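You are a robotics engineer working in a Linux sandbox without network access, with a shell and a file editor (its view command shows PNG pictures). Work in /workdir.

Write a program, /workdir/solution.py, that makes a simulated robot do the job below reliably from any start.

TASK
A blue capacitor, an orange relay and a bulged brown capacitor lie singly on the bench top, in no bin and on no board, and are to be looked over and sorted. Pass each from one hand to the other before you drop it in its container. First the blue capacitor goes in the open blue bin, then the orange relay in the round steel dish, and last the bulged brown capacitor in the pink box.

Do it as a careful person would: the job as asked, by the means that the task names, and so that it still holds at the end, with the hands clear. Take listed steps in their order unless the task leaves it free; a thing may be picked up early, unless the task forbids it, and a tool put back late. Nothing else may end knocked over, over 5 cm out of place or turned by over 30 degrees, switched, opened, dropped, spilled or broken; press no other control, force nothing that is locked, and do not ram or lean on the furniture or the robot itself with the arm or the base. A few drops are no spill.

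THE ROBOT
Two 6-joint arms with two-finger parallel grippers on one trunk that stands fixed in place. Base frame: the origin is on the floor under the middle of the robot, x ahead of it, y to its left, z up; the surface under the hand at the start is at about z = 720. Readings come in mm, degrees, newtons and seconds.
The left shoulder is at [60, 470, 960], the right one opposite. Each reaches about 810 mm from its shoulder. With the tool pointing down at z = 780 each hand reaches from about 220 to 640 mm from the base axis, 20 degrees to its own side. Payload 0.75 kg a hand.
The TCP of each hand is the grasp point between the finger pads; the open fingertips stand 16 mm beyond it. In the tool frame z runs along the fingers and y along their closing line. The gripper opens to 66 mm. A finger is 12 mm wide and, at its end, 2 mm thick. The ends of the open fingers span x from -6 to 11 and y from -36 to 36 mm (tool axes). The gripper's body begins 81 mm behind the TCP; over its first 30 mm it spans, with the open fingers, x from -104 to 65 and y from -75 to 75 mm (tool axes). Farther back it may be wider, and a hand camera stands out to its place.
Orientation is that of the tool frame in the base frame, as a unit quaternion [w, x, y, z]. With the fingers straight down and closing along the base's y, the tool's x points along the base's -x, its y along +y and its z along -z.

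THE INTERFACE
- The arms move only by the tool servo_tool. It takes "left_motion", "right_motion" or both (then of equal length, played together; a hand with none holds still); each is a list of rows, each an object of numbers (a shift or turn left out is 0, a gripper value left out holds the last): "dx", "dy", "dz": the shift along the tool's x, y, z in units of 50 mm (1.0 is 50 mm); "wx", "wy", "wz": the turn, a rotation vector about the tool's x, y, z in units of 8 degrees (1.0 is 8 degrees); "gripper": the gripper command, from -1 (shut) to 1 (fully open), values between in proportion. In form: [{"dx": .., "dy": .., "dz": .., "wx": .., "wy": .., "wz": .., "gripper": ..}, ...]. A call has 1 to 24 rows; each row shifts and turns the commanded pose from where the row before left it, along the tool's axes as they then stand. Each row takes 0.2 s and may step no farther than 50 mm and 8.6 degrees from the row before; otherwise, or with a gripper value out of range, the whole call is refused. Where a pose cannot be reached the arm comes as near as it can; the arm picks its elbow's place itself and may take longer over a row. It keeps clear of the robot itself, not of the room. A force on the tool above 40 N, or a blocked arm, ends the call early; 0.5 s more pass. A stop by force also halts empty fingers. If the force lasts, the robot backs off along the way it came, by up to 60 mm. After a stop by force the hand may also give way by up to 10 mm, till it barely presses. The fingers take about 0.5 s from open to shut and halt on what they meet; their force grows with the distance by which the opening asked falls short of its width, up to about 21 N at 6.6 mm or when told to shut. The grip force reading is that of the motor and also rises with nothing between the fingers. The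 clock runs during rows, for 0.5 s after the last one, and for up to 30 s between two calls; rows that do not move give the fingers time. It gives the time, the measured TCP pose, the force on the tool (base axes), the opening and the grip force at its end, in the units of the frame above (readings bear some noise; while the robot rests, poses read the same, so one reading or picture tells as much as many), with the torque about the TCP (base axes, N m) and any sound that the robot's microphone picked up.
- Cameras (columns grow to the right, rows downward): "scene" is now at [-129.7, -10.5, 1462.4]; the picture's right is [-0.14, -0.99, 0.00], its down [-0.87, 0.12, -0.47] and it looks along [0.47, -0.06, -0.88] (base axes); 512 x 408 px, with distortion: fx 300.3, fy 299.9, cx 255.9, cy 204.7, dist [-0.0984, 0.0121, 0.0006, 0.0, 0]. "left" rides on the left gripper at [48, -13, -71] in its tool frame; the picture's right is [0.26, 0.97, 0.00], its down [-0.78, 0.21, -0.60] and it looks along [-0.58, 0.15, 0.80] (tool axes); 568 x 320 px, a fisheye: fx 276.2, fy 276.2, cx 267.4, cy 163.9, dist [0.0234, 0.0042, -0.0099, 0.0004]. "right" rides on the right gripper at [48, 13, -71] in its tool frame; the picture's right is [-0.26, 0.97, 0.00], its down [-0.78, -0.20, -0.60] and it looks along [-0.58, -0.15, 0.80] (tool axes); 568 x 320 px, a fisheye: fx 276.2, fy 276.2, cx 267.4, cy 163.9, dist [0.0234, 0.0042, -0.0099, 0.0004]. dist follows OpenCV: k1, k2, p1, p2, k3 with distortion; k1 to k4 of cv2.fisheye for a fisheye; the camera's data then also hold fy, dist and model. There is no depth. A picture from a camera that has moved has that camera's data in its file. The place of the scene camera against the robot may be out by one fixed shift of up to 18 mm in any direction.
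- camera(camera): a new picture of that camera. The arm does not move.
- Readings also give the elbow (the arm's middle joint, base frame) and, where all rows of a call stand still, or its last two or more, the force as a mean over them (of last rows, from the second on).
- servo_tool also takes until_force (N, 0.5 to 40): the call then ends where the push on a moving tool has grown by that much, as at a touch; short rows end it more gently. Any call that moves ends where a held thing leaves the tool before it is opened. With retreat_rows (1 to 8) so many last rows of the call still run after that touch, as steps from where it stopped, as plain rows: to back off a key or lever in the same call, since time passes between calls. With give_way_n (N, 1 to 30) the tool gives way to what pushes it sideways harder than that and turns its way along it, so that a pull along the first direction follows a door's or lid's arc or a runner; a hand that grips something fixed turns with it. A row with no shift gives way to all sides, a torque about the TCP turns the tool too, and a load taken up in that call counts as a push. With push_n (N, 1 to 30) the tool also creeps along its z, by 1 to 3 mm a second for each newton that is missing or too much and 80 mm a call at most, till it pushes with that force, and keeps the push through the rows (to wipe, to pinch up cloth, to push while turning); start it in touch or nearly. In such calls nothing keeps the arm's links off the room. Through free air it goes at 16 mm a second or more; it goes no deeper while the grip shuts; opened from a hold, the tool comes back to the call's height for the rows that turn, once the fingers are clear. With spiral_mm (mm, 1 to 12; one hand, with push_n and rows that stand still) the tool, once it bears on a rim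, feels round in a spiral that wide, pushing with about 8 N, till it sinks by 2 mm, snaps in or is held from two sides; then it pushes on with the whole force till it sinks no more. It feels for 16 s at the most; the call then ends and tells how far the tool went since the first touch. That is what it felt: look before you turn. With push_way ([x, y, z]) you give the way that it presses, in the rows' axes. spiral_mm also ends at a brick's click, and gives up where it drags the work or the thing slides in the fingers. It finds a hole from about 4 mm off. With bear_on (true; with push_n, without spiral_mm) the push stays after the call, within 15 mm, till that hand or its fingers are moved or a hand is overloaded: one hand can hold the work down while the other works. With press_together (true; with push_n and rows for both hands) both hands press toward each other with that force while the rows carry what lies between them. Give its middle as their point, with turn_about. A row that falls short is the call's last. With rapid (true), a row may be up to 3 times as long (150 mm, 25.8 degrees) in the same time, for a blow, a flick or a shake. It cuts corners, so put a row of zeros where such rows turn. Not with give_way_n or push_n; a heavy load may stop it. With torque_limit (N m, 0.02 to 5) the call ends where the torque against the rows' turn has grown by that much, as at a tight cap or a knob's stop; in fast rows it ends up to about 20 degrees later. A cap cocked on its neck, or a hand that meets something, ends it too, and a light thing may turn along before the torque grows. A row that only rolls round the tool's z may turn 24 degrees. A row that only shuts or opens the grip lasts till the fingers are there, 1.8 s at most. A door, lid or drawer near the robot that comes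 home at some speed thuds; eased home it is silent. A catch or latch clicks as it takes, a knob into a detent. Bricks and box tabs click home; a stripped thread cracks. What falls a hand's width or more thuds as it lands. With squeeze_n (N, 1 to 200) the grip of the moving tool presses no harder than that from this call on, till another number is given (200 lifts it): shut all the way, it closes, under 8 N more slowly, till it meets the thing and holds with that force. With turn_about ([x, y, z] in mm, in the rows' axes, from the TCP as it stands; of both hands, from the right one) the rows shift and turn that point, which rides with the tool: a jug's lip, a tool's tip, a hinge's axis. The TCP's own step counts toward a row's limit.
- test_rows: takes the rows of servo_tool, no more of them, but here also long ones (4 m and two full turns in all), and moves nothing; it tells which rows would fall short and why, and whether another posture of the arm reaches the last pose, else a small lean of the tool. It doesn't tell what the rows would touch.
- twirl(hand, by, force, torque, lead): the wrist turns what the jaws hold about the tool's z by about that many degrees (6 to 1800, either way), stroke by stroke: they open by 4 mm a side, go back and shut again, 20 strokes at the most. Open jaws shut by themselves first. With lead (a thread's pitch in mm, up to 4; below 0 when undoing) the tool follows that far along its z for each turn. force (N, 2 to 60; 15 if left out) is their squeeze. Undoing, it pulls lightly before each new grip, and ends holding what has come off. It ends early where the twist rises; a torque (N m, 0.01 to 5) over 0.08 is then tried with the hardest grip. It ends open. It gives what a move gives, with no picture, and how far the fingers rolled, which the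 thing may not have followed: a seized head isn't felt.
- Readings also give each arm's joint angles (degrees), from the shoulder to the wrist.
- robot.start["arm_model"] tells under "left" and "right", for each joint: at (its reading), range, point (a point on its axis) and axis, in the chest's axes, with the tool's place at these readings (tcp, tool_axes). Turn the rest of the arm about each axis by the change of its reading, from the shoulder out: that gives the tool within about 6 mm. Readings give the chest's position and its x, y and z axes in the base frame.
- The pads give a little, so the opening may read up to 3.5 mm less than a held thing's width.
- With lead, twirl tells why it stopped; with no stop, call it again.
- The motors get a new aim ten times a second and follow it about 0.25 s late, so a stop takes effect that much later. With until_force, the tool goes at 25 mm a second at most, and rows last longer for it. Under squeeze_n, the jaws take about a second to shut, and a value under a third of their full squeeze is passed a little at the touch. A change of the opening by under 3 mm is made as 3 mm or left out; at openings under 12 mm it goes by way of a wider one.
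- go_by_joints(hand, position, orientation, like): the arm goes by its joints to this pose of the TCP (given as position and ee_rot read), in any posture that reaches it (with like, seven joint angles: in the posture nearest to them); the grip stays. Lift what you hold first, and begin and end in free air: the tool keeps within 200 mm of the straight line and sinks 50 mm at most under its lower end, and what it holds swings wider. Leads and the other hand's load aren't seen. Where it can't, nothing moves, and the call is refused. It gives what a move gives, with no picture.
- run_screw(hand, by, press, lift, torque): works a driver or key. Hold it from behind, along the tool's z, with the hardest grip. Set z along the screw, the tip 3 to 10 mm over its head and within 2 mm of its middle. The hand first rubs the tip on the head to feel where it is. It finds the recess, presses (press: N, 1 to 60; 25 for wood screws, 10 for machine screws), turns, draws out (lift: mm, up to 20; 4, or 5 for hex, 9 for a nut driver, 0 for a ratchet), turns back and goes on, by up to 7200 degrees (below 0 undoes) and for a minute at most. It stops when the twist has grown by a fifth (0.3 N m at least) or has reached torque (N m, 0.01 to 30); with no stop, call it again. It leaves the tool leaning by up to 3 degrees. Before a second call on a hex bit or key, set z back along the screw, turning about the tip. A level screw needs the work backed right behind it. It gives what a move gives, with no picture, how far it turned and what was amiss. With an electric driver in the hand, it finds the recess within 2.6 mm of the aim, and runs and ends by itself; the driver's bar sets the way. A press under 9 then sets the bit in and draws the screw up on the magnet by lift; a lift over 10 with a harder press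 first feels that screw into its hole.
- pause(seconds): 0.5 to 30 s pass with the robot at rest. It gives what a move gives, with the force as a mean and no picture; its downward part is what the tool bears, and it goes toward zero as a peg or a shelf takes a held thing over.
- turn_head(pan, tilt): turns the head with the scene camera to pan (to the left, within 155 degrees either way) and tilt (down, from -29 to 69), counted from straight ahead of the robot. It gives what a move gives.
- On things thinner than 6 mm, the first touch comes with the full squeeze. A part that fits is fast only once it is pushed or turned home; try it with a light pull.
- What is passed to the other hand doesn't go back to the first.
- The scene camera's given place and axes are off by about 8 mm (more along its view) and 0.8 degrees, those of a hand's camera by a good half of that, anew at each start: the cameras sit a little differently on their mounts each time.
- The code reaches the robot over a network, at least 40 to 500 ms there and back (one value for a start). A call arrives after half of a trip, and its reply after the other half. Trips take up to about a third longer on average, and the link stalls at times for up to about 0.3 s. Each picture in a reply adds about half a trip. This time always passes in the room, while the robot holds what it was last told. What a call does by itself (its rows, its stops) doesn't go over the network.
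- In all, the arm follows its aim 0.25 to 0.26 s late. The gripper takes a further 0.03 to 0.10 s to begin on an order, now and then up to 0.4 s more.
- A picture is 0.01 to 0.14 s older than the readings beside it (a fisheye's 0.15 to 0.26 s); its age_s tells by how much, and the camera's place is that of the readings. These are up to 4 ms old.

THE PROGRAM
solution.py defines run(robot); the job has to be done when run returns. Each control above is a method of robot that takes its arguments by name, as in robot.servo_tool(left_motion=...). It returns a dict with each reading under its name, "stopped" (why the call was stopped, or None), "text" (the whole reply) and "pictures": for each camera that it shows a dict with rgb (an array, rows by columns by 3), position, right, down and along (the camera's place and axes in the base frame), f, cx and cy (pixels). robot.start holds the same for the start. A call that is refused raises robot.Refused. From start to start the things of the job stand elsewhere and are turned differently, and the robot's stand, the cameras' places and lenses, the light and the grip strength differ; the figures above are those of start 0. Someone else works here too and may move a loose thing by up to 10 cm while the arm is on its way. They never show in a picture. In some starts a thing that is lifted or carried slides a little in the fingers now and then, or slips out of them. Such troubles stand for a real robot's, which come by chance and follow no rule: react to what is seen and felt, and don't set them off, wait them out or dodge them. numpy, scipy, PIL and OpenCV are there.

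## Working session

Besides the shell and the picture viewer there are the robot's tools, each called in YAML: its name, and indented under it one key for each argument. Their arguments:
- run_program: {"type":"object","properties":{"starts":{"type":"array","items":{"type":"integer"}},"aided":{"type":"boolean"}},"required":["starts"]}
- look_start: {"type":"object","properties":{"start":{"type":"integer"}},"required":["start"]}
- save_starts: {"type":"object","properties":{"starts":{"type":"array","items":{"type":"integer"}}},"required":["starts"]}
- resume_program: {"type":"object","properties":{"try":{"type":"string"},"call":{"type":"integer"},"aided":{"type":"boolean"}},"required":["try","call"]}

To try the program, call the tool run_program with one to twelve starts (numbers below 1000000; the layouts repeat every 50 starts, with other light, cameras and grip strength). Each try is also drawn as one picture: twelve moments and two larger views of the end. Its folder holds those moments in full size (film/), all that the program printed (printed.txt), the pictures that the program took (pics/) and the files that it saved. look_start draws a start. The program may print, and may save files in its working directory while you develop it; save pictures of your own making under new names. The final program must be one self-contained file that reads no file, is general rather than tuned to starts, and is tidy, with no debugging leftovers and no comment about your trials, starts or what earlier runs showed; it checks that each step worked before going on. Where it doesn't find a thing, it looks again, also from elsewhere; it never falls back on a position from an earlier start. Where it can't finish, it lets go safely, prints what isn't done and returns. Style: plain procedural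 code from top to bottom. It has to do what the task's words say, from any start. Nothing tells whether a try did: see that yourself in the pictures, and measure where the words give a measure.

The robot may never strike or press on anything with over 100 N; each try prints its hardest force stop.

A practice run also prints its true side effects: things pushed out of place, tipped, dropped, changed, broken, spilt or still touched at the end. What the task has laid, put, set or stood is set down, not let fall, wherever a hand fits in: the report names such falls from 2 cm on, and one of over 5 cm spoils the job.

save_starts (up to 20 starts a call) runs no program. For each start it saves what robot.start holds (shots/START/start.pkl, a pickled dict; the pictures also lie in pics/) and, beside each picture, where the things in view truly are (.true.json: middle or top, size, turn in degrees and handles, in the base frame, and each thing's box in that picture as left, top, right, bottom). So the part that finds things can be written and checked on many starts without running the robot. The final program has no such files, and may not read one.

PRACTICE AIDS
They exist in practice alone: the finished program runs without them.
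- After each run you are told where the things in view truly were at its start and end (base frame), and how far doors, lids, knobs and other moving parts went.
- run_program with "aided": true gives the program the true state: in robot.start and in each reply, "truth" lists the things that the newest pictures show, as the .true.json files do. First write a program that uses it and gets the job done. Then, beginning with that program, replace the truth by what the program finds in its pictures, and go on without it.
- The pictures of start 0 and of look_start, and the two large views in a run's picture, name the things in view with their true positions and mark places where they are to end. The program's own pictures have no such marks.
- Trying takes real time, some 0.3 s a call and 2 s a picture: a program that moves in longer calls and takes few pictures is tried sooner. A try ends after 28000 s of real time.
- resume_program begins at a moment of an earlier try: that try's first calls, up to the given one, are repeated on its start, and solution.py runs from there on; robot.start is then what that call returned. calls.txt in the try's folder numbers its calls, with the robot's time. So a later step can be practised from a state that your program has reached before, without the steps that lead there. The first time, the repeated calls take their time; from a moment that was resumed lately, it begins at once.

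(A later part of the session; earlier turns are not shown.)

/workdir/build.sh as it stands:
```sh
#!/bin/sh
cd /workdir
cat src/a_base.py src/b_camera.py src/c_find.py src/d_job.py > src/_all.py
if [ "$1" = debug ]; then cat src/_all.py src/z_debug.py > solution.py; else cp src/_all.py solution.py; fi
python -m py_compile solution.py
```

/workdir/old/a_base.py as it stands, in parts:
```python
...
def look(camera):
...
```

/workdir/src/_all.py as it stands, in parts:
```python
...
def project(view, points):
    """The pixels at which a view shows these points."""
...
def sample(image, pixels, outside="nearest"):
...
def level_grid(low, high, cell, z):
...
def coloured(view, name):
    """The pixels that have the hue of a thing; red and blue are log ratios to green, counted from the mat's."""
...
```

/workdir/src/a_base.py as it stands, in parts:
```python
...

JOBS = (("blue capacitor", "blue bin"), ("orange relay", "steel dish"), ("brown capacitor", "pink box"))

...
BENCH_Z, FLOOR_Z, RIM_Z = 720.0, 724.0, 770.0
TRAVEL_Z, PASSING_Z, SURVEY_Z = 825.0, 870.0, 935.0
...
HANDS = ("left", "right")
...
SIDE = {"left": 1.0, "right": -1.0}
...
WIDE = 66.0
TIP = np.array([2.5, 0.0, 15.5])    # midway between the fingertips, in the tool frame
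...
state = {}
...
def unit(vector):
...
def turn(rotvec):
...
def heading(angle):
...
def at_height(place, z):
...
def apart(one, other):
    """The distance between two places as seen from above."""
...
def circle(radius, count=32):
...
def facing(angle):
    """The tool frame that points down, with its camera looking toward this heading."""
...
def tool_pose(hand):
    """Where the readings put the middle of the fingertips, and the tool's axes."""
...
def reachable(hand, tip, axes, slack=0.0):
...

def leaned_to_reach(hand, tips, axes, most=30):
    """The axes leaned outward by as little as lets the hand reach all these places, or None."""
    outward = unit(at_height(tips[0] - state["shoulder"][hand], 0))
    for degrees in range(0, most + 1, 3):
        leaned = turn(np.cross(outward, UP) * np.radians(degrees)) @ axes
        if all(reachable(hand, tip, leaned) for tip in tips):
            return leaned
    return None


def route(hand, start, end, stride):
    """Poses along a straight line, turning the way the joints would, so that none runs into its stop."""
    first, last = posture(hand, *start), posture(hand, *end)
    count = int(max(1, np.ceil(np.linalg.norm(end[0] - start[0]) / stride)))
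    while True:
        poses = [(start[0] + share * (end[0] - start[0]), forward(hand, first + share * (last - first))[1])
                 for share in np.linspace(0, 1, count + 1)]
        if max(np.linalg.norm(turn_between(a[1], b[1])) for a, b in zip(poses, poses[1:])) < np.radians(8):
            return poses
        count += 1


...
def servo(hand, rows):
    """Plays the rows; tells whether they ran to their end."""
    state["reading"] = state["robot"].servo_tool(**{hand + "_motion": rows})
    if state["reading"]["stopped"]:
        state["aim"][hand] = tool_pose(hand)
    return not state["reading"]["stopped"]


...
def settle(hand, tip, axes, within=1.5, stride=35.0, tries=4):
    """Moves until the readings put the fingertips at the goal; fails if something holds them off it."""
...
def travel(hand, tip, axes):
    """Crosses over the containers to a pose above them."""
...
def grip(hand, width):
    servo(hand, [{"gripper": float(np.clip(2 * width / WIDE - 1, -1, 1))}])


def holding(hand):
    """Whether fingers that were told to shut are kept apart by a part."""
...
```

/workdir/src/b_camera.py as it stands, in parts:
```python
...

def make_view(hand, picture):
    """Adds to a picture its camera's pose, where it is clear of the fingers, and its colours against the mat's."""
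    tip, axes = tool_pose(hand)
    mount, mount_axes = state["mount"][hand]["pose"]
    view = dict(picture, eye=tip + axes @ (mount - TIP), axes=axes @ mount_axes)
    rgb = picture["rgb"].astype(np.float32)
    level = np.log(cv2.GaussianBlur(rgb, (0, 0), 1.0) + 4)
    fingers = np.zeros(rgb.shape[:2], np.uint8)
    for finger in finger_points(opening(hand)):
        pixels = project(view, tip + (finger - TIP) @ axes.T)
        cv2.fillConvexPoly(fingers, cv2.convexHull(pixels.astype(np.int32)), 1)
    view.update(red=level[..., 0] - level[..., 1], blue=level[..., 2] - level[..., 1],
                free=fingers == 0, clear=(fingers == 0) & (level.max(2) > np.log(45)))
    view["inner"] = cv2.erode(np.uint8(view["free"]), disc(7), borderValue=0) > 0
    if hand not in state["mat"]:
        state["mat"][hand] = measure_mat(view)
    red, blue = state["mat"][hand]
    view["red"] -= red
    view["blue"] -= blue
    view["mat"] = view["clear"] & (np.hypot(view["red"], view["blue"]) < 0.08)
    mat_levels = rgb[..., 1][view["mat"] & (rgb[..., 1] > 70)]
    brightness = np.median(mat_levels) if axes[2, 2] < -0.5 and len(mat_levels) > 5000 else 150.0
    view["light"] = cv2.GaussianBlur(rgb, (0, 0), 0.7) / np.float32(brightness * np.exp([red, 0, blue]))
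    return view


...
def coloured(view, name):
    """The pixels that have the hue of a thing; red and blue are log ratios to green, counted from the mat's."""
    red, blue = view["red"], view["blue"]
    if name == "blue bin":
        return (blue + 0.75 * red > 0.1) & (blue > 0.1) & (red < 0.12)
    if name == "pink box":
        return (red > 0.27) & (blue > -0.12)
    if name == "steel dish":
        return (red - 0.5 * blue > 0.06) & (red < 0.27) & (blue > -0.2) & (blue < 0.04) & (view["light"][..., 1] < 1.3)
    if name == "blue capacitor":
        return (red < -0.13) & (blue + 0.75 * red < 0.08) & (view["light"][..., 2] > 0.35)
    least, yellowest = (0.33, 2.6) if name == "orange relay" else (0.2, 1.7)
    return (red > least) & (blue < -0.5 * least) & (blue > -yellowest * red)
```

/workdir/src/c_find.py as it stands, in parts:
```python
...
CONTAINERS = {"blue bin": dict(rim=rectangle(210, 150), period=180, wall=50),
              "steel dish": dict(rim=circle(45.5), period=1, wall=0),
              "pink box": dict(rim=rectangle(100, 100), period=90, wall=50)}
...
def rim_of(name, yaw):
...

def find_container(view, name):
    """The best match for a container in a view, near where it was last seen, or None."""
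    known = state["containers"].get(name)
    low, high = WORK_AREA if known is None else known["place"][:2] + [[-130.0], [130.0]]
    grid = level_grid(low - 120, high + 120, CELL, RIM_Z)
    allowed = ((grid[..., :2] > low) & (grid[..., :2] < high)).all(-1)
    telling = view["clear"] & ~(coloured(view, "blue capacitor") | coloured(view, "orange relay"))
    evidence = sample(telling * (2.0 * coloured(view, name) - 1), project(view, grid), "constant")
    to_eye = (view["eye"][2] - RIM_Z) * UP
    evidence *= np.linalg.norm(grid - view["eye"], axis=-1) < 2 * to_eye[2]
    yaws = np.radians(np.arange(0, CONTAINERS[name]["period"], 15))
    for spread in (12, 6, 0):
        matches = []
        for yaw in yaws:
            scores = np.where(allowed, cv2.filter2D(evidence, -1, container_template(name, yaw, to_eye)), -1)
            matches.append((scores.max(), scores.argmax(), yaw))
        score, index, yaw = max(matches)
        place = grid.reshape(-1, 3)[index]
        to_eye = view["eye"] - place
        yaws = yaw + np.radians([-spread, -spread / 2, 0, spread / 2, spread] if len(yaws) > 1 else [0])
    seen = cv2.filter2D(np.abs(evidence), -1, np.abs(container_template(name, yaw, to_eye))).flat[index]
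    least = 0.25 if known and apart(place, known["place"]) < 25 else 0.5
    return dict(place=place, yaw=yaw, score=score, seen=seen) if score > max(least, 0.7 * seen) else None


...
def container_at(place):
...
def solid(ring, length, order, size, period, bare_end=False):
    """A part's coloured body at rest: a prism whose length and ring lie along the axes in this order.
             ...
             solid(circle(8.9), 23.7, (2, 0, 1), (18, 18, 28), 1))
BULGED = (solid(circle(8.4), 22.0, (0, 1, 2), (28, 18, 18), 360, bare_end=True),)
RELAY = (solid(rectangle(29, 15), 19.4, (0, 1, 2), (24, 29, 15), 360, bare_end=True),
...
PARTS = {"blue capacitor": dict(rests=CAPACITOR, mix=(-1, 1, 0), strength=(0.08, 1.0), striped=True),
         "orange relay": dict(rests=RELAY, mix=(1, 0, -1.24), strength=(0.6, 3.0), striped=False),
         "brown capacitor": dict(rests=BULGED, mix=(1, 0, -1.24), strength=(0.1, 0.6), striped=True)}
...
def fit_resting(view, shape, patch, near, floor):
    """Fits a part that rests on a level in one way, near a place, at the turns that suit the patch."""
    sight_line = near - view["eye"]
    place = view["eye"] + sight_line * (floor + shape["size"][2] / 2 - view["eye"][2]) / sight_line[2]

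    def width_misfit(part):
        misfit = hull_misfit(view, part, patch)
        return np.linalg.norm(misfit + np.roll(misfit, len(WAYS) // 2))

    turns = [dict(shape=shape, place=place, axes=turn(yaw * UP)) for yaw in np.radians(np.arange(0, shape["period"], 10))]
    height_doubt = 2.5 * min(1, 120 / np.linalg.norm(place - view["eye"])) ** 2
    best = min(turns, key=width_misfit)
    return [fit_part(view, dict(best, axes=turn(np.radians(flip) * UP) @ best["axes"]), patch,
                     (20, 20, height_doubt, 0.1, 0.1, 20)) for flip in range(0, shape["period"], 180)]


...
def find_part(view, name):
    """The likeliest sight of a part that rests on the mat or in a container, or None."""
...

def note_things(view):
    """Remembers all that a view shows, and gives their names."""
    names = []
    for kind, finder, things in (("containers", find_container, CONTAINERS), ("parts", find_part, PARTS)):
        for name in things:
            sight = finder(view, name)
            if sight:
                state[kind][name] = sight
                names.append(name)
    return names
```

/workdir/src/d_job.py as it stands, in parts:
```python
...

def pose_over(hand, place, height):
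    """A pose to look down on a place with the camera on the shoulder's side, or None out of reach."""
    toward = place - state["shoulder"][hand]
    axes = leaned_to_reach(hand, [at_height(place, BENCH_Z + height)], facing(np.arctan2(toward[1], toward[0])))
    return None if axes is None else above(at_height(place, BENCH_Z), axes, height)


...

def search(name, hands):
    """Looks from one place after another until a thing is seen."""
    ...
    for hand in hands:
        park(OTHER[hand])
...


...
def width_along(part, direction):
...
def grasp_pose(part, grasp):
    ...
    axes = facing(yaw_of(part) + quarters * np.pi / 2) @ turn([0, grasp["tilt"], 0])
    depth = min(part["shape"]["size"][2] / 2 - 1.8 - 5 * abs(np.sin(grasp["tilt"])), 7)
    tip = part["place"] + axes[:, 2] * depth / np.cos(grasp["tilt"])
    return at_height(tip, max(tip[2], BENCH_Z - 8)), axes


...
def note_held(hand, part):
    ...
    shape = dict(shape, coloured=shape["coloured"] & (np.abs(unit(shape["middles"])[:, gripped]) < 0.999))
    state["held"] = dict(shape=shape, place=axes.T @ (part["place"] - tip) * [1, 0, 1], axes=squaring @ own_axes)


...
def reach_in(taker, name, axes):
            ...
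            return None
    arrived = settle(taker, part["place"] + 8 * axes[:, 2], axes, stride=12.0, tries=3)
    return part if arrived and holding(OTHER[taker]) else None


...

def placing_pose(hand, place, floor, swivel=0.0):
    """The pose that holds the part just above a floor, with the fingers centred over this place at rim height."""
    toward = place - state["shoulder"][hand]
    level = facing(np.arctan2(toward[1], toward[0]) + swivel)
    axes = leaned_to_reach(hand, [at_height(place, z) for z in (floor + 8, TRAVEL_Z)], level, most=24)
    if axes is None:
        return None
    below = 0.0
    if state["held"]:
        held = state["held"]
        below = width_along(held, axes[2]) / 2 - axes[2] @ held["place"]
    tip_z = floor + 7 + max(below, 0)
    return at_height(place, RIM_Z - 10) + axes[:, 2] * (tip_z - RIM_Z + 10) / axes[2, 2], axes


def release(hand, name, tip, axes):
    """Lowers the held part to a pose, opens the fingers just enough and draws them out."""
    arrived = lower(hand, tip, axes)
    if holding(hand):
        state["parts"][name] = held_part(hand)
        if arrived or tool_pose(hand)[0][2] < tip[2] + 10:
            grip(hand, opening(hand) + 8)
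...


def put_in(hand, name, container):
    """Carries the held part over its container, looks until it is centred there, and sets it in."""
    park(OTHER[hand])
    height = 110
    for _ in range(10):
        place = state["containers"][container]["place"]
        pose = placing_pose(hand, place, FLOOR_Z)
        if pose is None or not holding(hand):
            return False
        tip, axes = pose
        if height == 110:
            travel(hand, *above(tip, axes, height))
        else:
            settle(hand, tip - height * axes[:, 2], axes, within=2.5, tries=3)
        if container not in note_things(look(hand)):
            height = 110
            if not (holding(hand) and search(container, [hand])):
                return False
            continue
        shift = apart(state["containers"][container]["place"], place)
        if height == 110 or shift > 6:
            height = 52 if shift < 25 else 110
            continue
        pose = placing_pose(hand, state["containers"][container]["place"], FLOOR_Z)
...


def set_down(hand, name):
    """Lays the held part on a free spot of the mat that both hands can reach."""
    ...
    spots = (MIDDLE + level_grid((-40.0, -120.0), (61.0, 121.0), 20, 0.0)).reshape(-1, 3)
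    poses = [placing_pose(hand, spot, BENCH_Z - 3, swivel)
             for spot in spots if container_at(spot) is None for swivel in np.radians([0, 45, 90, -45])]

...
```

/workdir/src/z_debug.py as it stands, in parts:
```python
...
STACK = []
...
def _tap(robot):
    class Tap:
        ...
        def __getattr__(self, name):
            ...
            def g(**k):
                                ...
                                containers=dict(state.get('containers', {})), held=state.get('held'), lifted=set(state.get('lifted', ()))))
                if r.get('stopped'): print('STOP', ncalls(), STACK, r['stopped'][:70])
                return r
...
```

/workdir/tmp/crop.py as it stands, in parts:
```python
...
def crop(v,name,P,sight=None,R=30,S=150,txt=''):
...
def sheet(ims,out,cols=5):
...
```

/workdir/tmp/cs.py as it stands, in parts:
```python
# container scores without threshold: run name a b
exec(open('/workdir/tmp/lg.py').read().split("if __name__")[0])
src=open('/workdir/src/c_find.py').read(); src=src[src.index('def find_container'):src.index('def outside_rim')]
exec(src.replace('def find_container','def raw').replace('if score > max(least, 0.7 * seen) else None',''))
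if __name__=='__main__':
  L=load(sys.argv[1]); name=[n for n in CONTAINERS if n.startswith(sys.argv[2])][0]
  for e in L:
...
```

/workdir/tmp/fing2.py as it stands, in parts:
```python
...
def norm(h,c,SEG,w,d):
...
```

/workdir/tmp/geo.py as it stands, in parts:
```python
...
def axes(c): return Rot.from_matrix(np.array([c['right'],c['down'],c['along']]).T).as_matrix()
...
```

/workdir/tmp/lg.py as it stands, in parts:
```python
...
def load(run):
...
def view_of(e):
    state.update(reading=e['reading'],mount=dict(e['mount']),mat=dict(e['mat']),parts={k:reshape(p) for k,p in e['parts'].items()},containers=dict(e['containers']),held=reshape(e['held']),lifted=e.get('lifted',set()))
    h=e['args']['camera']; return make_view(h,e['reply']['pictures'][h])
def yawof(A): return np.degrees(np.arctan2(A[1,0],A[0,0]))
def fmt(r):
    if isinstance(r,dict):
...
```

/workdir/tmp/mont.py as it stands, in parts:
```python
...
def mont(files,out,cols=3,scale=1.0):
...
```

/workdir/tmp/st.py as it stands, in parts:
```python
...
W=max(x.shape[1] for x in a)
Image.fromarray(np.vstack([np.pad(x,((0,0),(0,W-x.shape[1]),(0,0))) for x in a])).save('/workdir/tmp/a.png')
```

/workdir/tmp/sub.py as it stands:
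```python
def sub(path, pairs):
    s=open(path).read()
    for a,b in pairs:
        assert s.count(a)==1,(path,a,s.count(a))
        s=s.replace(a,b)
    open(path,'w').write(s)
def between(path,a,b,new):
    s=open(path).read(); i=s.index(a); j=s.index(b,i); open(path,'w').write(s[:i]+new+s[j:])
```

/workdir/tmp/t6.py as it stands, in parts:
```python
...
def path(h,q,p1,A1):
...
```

View /workdir/tmp/b.png

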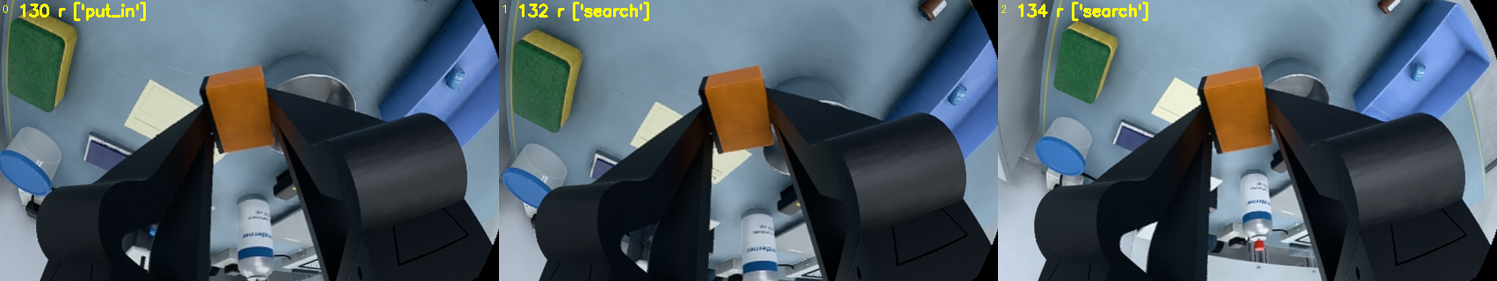

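```bash
cd /workdir; cat > tmp/cm.py <<'E'
# container masks: run name calls
exec(open('/workdir/tmp/cs.py').read().split("if __name__=='__main__':\n  L=")[0])
ims=[]
name=[n for n in CONTAINERS if n.startswith(sys.argv[1])][0]
for a in sys.argv[2:]:
  run,calls=a.split(':'); L=load(run)
  for e in L:
    if e['call']=='camera' and str(e['n']) in calls.split(','):
        v=view_of(e); k=raw(v,name); R=max(np.linalg.norm(CONTAINERS[name]['rim'],axis=1))*1.6
        grid=level_grid(k['place'][:2]-R,k['place'][:2]+R,2*R/186.01,RIM_Z)[:186,:186]; px=project(v,grid)
        im=np.dstack([sample(v['rgb'][...,c],px,'constant') for c in range(3)]).astype(np.uint8)
        telling = v["clear"] & ~(coloured(v, "blue capacitor") | coloured(v, "orange relay"))
        ev=sample(telling*(2.0*coloured(v,name)-1),px,'constant'); m=np.dstack([np.uint8(128+127*ev)]*3).copy()
        cv2.polylines(m,[np.int32(rim_of(name,k['yaw'])*186/(2*R)+93)],True,(255,0,0),1)
        o=np.hstack([im,m]); cv2.putText(o,f"{run}:{e['n']} {k['score']:.2f}/{k['seen']:.2f}",(2,11),0,.4,(255,255,0),1); ims.append(o)
sheet(ims,'/workdir/tmp/a.png',4)
E
python tmp/cm.py st 14.4:12,57,62,96,98,104,148,150,161,165,116 13.0:91
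```

```text
(no output)
```

View /workdir/tmp/a.png

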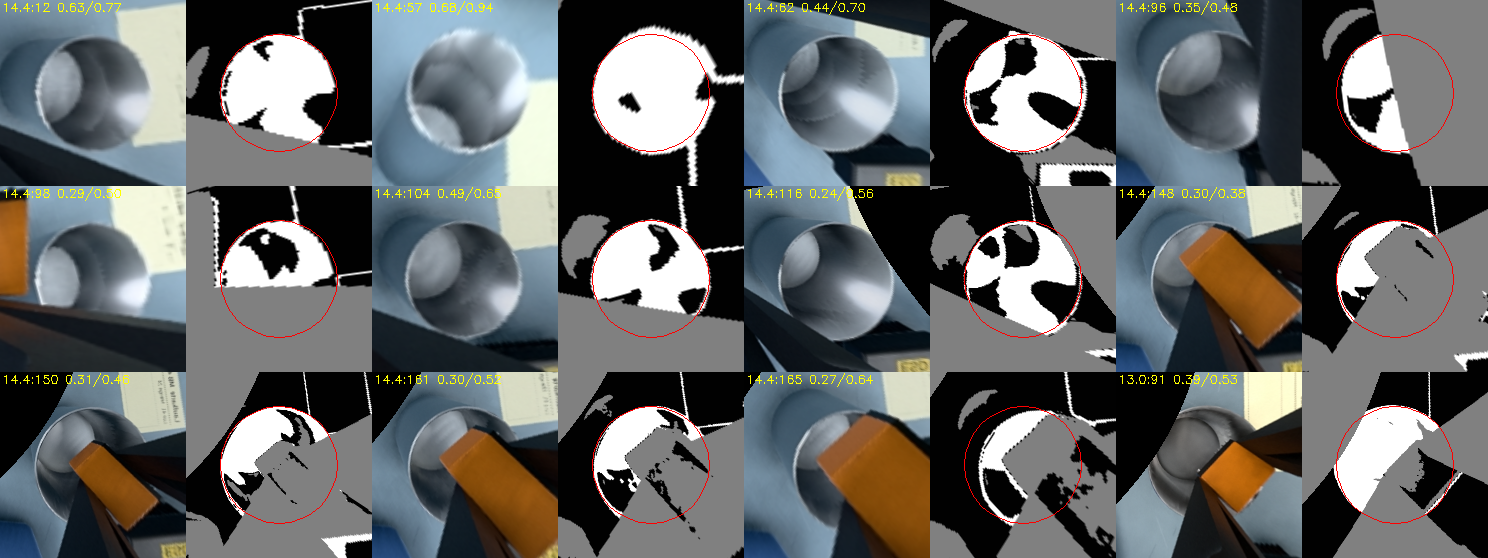

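```bash
cd /workdir; python - <<'E'
exec(open('/workdir/tmp/sub.py').read())
sub('src/b_camera.py',[('''    fingers = np.zeros(rgb.shape[:2], np.uint8)
    for finger in finger_points(opening(hand)):
        pixels = project(view, tip + (finger - TIP) @ axes.T)
        cv2.fillConvexPoly(fingers, cv2.convexHull(pixels.astype(np.int32)), 1)
''','''    fingers = np.zeros(rgb.shape[:2], np.uint8)
    for points in in_the_way(hand):
        cv2.fillConvexPoly(fingers, cv2.convexHull(project(view, tip + points @ axes.T).astype(np.int32)), 1)
'''),
('''def make_view(hand, picture):
    """Adds to a picture its camera's pose, where it is clear of the fingers,''','''def in_the_way(hand):
    """Points round the stretches of the fingers and round the part that they hold, counted from the fingertips."""
    pieces = [finger[(finger[:, 2] > z - 26) & (finger[:, 2] < z + 4)] - TIP
              for finger in finger_points(opening(hand)) for z in (15, -8, -30, -55)]
    held = state["held"]
    if held and held["hand"] == hand:
        corners = np.array(list(product((-1, 1), repeat=3))) * (held["shape"]["size"] / 2 + 1.5)
        pieces.append(held["place"] + corners @ held["axes"].T)
    return pieces


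def make_view(hand, picture):
    """Adds to a picture its camera's pose, where it is clear of the fingers,''')])
sub('src/d_job.py',[('''    state["held"] = dict(shape=shape, place=axes.T @ (part["place"] - tip) * [1, 0, 1], axes=squaring @ own_axes)''',
'''    place = axes.T @ (part["place"] - tip) * [1, 0, 1]
    state["held"] = dict(hand=hand, shape=shape, place=place, axes=squaring @ own_axes)''')])
sub('tmp/lg.py',[("    h=e['args']['camera']; return","    h=e['args']['camera']\n    if state['held'] and 'hand' not in state['held']: state['held']=dict(state['held'],hand=next((x for x in HANDS if opening(x)<33),None))\n    return")])
E
./build.sh debug; cat > tmp/fm.py <<'E'
exec(open('/workdir/tmp/lg.py').read().split("if __name__")[0])
sys.path.insert(0,'/workdir/tmp'); from mont import mont
ims=[]
for a in sys.argv[1:]:
  run,calls=a.split(':'); L=load(run)
  for e in L:
    if e['call']=='camera' and str(e['n']) in calls.split(','):
        v=view_of(e); im=np.uint8(255*(v['rgb']/255.)**.6); cv2.drawContours(im,cv2.findContours(np.uint8(v['free']),cv2.RETR_LIST,cv2.CHAIN_APPROX_NONE)[0],-1,(255,0,255),1); ims.append(im)
mont(ims,'/workdir/tmp/b.png',3,.88)
E
python tmp/fm.py 14.4:96,165,59 14.1:50 13.13:170 14.2:123
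```

```text
(no output)
```

View /workdir/tmp/b.png

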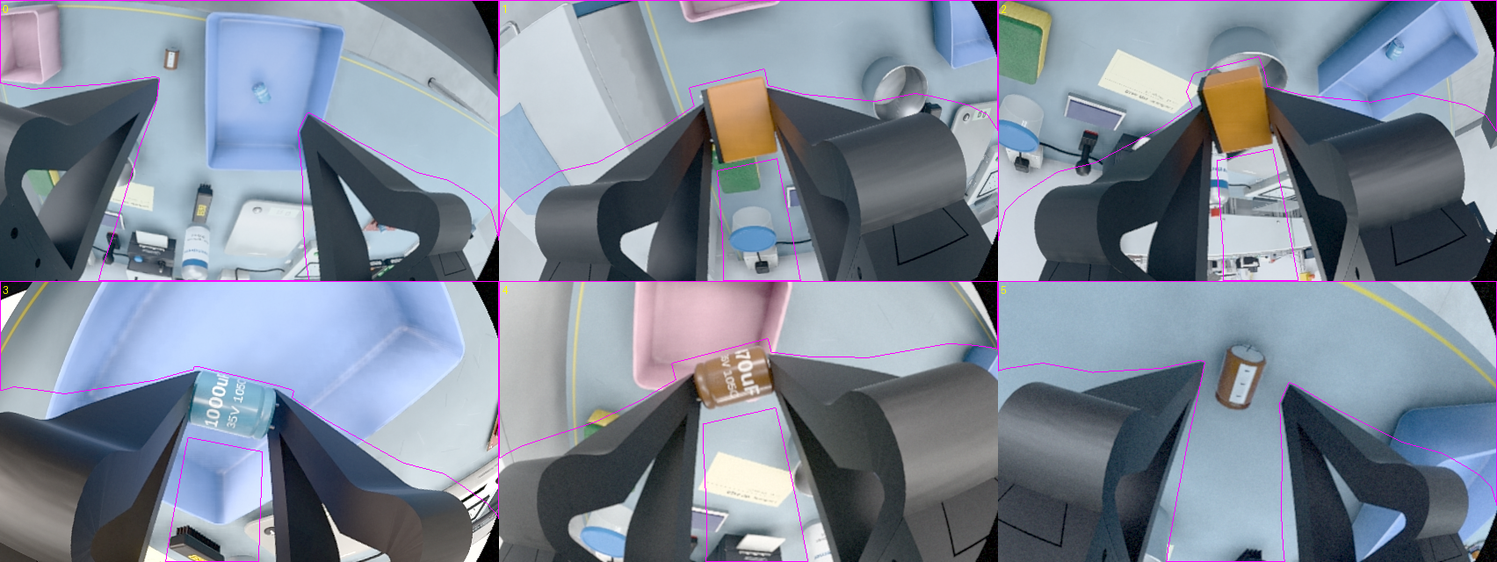

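```bash
cd /workdir; nproc; python - <<'E'
exec(open('/workdir/tmp/sub.py').read())
sub('src/b_camera.py',[('''        return (red - 0.5 * blue > 0.06) & (red < 0.27) & (blue > -0.2) & (blue < 0.04) & (view["light"][..., 1] < 1.3)''',
'''        return (red - 0.5 * blue > 0.06) & (red < 0.27) & (blue > -0.2) & (blue < 0.04)''')])
sub('src/c_find.py',[('''    telling = view["clear"] & ~(coloured(view, "blue capacitor") | coloured(view, "orange relay"))
    evidence = sample(telling * (2.0 * coloured(view, name) - 1), project(view, grid), "constant")
''','''    evidence = sample(container_evidence(view, name), project(view, grid), "constant")
'''),('''def find_container(view, name):''','''def container_evidence(view, name):
    """From 1 where a pixel has a container's hue to -1 where it hasn't; shade, glare and parts tell little."""
    light = view["light"][..., 1]
    glare = light > 1.3 if name == "steel dish" else False
    telling = view["clear"] & ~(coloured(view, "blue capacitor") | coloured(view, "orange relay"))
    return telling * np.where(coloured(view, name), 1 - 1.2 * glare, -np.clip(2 * light - 0.7, 0.3, 1))


def find_container(view, name):''')])
E
./build.sh debug; cat > tmp/ce.py <<'E'
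exec(open('/workdir/tmp/cs.py').read().split("if __name__=='__main__':\n  L=")[0])
import json, multiprocessing as mp
TN={'blue bin':'blue parts bin','pink box':'pink antistatic box','steel dish':'steel dish'}
def one(run):
    cv2.setNumThreads(1)
    L=load(run); s=int(run.split('.')[1])%50; T={t['name']:np.array(t['centre'][:2]) for t in json.load(open(f'/workdir/shots/{s}/pics/000_scene.true.json'))['things']}
    out=[]
    for e in L:
        if e['call']=='camera' and e['stack'][-1:]!=['reach_in'] and e['n']<200:
            v=view_of(e)
            for n in CONTAINERS:
                if TN[n] not in T: continue
                t=T[TN[n]] if not(run=='14.4' and n=='steel dish' and e['n']>60) else np.array([475,36])
                k=raw(v,n); out.append((run,e['n'],n,(e['stack'] or [''])[-1],np.linalg.norm(k['place'][:2]-t),k['score'],k['seen'],n in state['containers']))
    return out
with mp.Pool(4) as p: R=sum(p.map(one,sys.argv[1].split(',')),[])
pickle.dump(R,open('/workdir/tmp/ce.pkl','wb'))
for n in CONTAINERS:
    F=sorted([r for r in R if r[2]==n and r[4]>28 and r[5]>.2 and r[5]/r[6]>.55],key=lambda r:-r[5]); print(n,'false:',[f"{r[0]}:{r[1]} d{r[4]:.0f} {r[5]:.2f}/{r[5]/r[6]:.2f}{'' if r[7] else 'u'}" for r in F[:12]],len(F))
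    G=[r for r in R if r[2]==n and r[4]<=28]; print('   true',len(G),'ratio pct',np.percentile([r[5]/r[6] for r in G if r[5]>.25],[0,5,25,50]).round(2).tolist(),'put_in:',sorted(f"{r[5]:.2f}/{r[5]/r[6]:.2f}d{r[4]:.0f}" for r in G if r[3]=='put_in')[:30:2])
E
time python tmp/ce.py 13.0,13.3,13.13,14.1,14.2,14.4,14.5,14.6,14.7
```

```text
2
blue bin false: ['13.13:198 d35 0.75/0.90', '14.7:148 d41 0.54/0.86', '13.0:104 d29 0.53/0.88', '14.7:154 d34 0.46/0.56', '14.2:12 d33 0.41/0.89', '14.2:112 d31 0.41/0.90', '13.3:10 d32 0.41/0.96', '14.4:140 d28 0.40/0.72', '14.7:12 d44 0.38/0.85', '14.4:12 d29 0.38/0.79', '14.7:100 d42 0.38/0.85', '14.7:144 d44 0.37/0.83'] 47
   true 167 ratio pct [0.68, 0.74, 0.92, 0.95] put_in: ['0.09/0.63d9', '0.12/0.70d14', '0.28/0.97d3', '0.33/0.97d7', '0.34/0.94d13', '0.34/0.94d9', '0.34/0.94d9', '0.34/0.95d13', '0.34/0.95d13', '0.34/0.97d7', '0.35/0.90d16', '0.35/0.93d4', '0.35/0.94d13', '0.35/0.94d13', '0.35/0.95d13']
steel dish false: ['14.7:148 d39 0.64/0.89', '14.7:53 d31 0.58/0.92u', '14.7:154 d35 0.56/0.87', '14.7:150 d39 0.45/0.79', '13.13:6 d235 0.44/0.65u', '14.7:14 d34 0.41/0.94u', '14.1:6 d249 0.41/0.67u', '14.7:6 d28 0.41/0.88u', '14.2:56 d259 0.41/0.59u', '14.7:55 d28 0.39/0.85', '14.7:42 d316 0.39/0.59u', '14.7:142 d28 0.38/0.87'] 31
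   true 132 ratio pct [0.6, 0.72, 0.84, 0.88] put_in: ['0.15/0.75d8', '0.21/0.95d4', '0.26/0.86d2', '0.33/0.84d2', '0.35/0.82d2', '0.38/0.95d2', '0.42/0.95d5', '0.45/0.94d5', '0.47/0.95d4', '0.49/0.95d2', '0.50/0.96d5', '0.52/0.95d7']
pink box false: ['14.7:12 d30 0.85/0.93u', '14.7:100 d30 0.85/0.93', '14.7:144 d29 0.84/0.93', '14.1:67 d30 0.62/0.91', '14.1:151 d30 0.62/0.92', '14.1:194 d30 0.62/0.90', '14.1:108 d30 0.61/0.90', '14.7:152 d33 0.59/0.91', '14.7:168 d43 0.54/0.85', '14.7:142 d32 0.53/0.91', '14.1:6 d30 0.51/0.92u', '13.13:69 d32 0.43/0.82'] 52
   true 113 ratio pct [0.69, 0.77, 0.86, 0.93] put_in: ['0.31/0.77d10', '0.31/0.79d4', '0.32/0.78d11', '0.38/0.87d5', '0.41/0.97d14', '0.42/0.93d3', '0.45/0.96d6', '0.47/0.92d5', '0.52/0.95d4', '0.52/0.96d7']
real	0m39.681s
user	1m15.508s
sys	0m0.846s
```

```bash
cd /workdir; python - <<'E'
import pickle
R=pickle.load(open('tmp/ce.pkl','rb'))
for n in ('blue bin','steel dish','pink box'):
    F=sorted([r for r in R if r[2]==n and r[4]>50 and r[5]>.2 and r[5]/r[6]>.62],key=lambda r:-r[5]); print(n,'false:',[f"{r[0]}:{r[1]} d{r[4]:.0f} {r[5]:.2f}/{r[5]/r[6]:.2f}{'' if r[7] else 'u'}" for r in F[:14]],len(F))
print([f"{r[1]} d{r[4]:.0f} {r[5]:.2f}/{r[5]/r[6]:.2f}" for r in R if r[0]=='14.4' and r[2]=='steel dish' and r[1]>60 and r[4]<30])
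E
```

```text
blue bin false: ['13.3:120 d54 0.33/0.79', '14.4:14 d58 0.30/0.86', '14.4:96 d60 0.29/0.84', '14.4:199 d58 0.29/0.85', '14.4:179 d57 0.28/0.84', '14.4:169 d58 0.28/0.85', '14.4:159 d59 0.28/0.86', '14.4:189 d58 0.28/0.86', '14.4:138 d59 0.28/0.86', '14.6:14 d62 0.26/0.88', '14.4:62 d50 0.26/0.72', '13.3:115 d101 0.24/0.78', '13.3:123 d83 0.23/0.76', '13.13:192 d52 0.22/0.89'] 17
steel dish false: ['13.13:6 d235 0.44/0.65u', '14.1:6 d249 0.41/0.67u', '14.7:51 d318 0.37/0.69u', '14.7:152 d54 0.32/0.77', '13.3:68 d70 0.30/0.72', '14.4:132 d73 0.20/0.76'] 6
pink box false: ['14.7:148 d51 0.42/0.69', '13.13:85 d66 0.36/0.69', '14.1:20 d54 0.30/0.79', '13.13:76 d77 0.28/0.66', '14.7:60 d52 0.27/0.72', '13.0:53 d277 0.23/0.73u', '13.0:114 d143 0.23/0.63u', '13.3:6 d156 0.23/0.69u', '13.0:16 d86 0.23/0.69u', '14.2:66 d122 0.22/0.62', '14.7:63 d76 0.22/0.68', '13.0:51 d313 0.22/0.77u', '13.0:58 d117 0.21/0.66u', '13.0:55 d262 0.21/0.84u'] 19
['62 d4 0.49/0.83', '65 d3 0.17/0.84', '92 d29 0.22/0.55', '96 d5 0.38/0.85', '98 d14 0.36/0.80', '104 d10 0.55/0.88', '114 d6 0.26/0.83', '116 d10 0.35/0.76', '121 d10 0.19/0.82', '130 d4 0.21/0.95', '134 d4 0.21/0.90', '138 d5 0.41/0.85', '140 d13 0.36/0.81', '146 d10 0.56/0.88', '148 d2 0.26/0.86', '150 d2 0.34/0.84', '153 d4 0.20/0.86', '155 d2 0.19/0.79', '159 d7 0.37/0.89', '161 d2 0.33/0.83', '163 d29 0.18/0.44', '165 d2 0.24/0.80', '169 d7 0.40/0.88', '171 d2 0.35/0.84', '175 d2 0.23/0.81', '179 d7 0.38/0.92', '181 d2 0.33/0.84', '185 d1 0.23/0.79', '189 d7 0.34/0.86', '191 d2 0.35/0.82', '195 d2 0.22/0.79', '199 d5 0.38/0.84']
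```

```bash
cd /workdir; python - <<'E'
exec(open('/workdir/tmp/sub.py').read())
sub('src/a_base.py',[('''    servo(hand, [{"gripper": float(np.clip(2 * width / WIDE - 1, -1, 1))}])''',
'''    """Sets the fingers' opening, a second time if a stop halted them."""
    rows = [{"gripper": float(np.clip(2 * width / WIDE - 1, -1, 1))}]
    return servo(hand, rows) or servo(hand, rows)'''),
('''    if state["reading"]["stopped"]:
        state["aim"][hand] = tool_pose(hand)
    return not state["reading"]["stopped"]''','''    stopped = state["reading"]["stopped"]
    for each in HANDS:
        if stopped and (each == hand or each + " hand" in stopped):
            state["aim"][each] = tool_pose(each)
    return not stopped''')])
sub('src/c_find.py',[
('''    least = 0.25 if known and apart(place, known["place"]) < 25 else 0.5
    return dict(place=place, yaw=yaw, score=score, seen=seen) if score > max(least, 0.7 * seen) else None''',
'''    least = 0.05 if known and apart(place, known["place"]) < 25 else 0.1
    if score < 0.2 or score * (score / seen - 0.5) < least:
        return None
    return dict(place=place, yaw=yaw, score=score, seen=seen, doubt=0.08 * np.linalg.norm(to_eye) + 80 * max(0, 0.6 - seen))'''),
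('solid(circle(8.4), 22.0,','solid(circle(8.8), 22.5,'),
('2.5 * min(1, 120 /','0.7 * min(1, 120 /'),
])
s=open('src/c_find.py').read(); s=s[:s.index('def note_things')]+'''def note_things(view):
    """Remembers all that a view shows, unless a better sight of it agrees; gives the names."""
    names = []
    for name in CONTAINERS:
        sight, known = find_container(view, name), state["containers"].get(name)
        if sight:
            names.append(name)
            if not known or known["doubt"] > 0.7 * sight["doubt"] or apart(sight["place"], known["place"]) > sight["doubt"]:
                state["containers"][name] = sight
    for name in PARTS:
        sight = find_part(view, name)
        if sight:
            names.append(name)
            state["parts"][name] = sight
    return names
'''
open('src/c_find.py','w').write(s)
between('src/d_job.py','def pose_over','def search','''def pose_over(hand, place, distance):
    """A pose that shows a place this far beyond the fingertips, clear of what they hold, or None out of reach."""
    aside = 0.33 * distance - 17 if state["held"] is None else 0.19 * distance - 29
    for axes in leaning_outward(hand, place):
        tip = place + axes @ [aside, 0, -distance]
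        if reachable(hand, tip, axes) and tip[2] > TRAVEL_Z - 15:
            return tip, axes
    return None


def viewpoints(hand, place):
    """Poses to look from: above the place where a thing was last seen, then all over this hand's side."""
    side = SIDE[hand]
    poses = []
    if place is not None:
        outward = unit(at_height(place - state["shoulder"][hand], 0))
        poses += [pose_over(hand, place + shift * outward, distance)
                  for shift, distance in ((0, 110), (0, 210), (70, 210), (-70, 210))]
    poses += [(np.array([x, side * y, SURVEY_Z]), facing(-side * np.radians(angle)))
              for x, y, angle in ((250, 110, 0), (365, 170, 0), (250, -20, 0), (330, 200, 90), (300, 330, 0),
                                  (420, 40, 0), (280, 40, 90))]
    return [pose for pose in poses if pose and reachable(hand, *pose)]


''')
between('src/a_base.py','def leaned_to_reach','def route','''def leaning_outward(hand, place, swivel=0.0):
    """Tool frames over a place, with the camera on the shoulder's side: upright, then leaning ever farther out."""
    x, y, _ = place - state["shoulder"][hand]
    away = np.arctan2(y, x)
    return [turn(-lean * heading(away + np.pi / 2)) @ facing(away + swivel) for lean in np.radians(range(0, 43, 3))]


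''')
between('src/d_job.py','def placing_pose','def release','''def placing_pose(hand, place, floor, swivel=0.0):
    """The pose that holds the part just above a floor, with the fingers centred over this place at rim height.

    A hand that has to lean far to get there stays higher, to keep off the rim.
    """
    held = state["held"]
    for axes in leaning_outward(hand, place, swivel):
        below = width_along(held, axes[2]) / 2 - axes[2] @ held["place"]
        tip_z = floor + 6 + max(below, 0) + max(0, 120 * (0.92 + axes[2, 2]))
        tip = at_height(place, RIM_Z - 10) + axes[:, 2] * (tip_z - RIM_Z + 10) / axes[2, 2]
        if reachable(hand, tip, axes) and reachable(hand, tip - 100 * axes[:, 2], axes):
            return tip, axes
    return None


def just_over(tip, axes):
    """The pose drawn back along the fingers until they and their load clear a container's rim."""
    return tip + axes[:, 2] * (RIM_Z + 17 - tip[2]) / axes[2, 2], axes


''')
between('src/d_job.py','def put_in','def set_down','''def put_in(hand, name, container):
    """Carries the held part over its container, looks that it is centred there, and sets it in."""
    for attempt in range(5):
        if not (holding(hand) and search(container, [hand])):
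            return False
        place = state["containers"][container]["place"]
        pose = placing_pose(hand, place, FLOOR_Z)
        if pose is None:
            continue
        travel(hand, *just_over(*pose))
        sight = find_container(look(hand), container)
        if sight:
            state["containers"][container] = sight
            pose = placing_pose(hand, sight["place"], FLOOR_Z)
        confirmed = apart(sight["place"], place) < 15 + 5 * attempt if sight else attempt > 0
        if confirmed and pose and holding(hand):
            settle(hand, *just_over(*pose), within=2.5, tries=3)
            if release(hand, name, *pose):
                return True
    return False


''')
sub('src/d_job.py',[('/ 2 - 1.8 - 5 *','/ 2 - 3.3 - 5 *'),('max(tip[2], BENCH_Z - 8)','max(tip[2], BENCH_Z)'),
('part["place"] + 8 * axes[:, 2]','part["place"] + 11 * axes[:, 2]'),
('placing_pose(hand, spot, BENCH_Z - 3, swivel)','placing_pose(hand, spot, BENCH_Z - 2, swivel)')])
sub('src/z_debug.py',[("""                if r.get('stopped'): print(""","""                if name == 'camera' and r.get('truth') and state.get('held') and STACK[-1:] == ['put_in']:
                    h = state['held']['hand']; tip, axes = tool_pose(h)
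                    t = min(r['truth'], key=lambda t: np.linalg.norm(np.array(t.get('centre', [0, 0, 0])) - tip))
                    print('HELD', t['name'][:6], axes.T @ (np.array(t['centre']) - tip), 'est', state['held']['place'], 'o', opening(h))
                if r.get('stopped'): print("""),
("r['stopped'][:70]","r['stopped'][17:62]")])
sub('tmp/cs.py',[("""exec(src.replace('def find_container','def raw').replace('if score > max(least, 0.7 * seen) else None',''))""","""exec(src.replace('def find_container','def raw').replace('if score < 0.2 or','if False and'))""")])
sub('tmp/lg.py',[("containers=dict(e['containers'])","containers={k:{'doubt':30,**c} for k,c in e['containers'].items()}")])
E
./build.sh debug; cat > tmp/at.py <<'E'
# crops at a given place: run name x y a b
exec(open('/workdir/tmp/lg.py').read().split("if __name__")[0])
L=load(sys.argv[1]); name=[n for n in PARTS if n.startswith(sys.argv[2])][0]; ims=[]; P=np.array([float(sys.argv[3]),float(sys.argv[4]),733])
for e in L:
    if e['call']=='camera' and int(sys.argv[5])<=e['n']<=int(sys.argv[6]):
        v=view_of(e); u=np.int32(project(v,P))
        if 0<u[0]<568 and 0<u[1]<320 and v['free'][u[1],u[0]]:
            k=find_part(v,name); print(e['n'],fmt(k),container_at(P)); ims.append(crop(v,name,P,k,R=45,S=187,txt=str(e['n'])))
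sheet(ims[:8],'/workdir/tmp/a.png',4)
E
python tmp/at.py 14.7 br 297 195 137 174
```

```text
140 None blue bin
142 None blue bin
144 None blue bin
148 None blue bin
150 None blue bin
154 None blue bin
162 None blue bin
166 None blue bin
168 None blue bin
170 None blue bin
```

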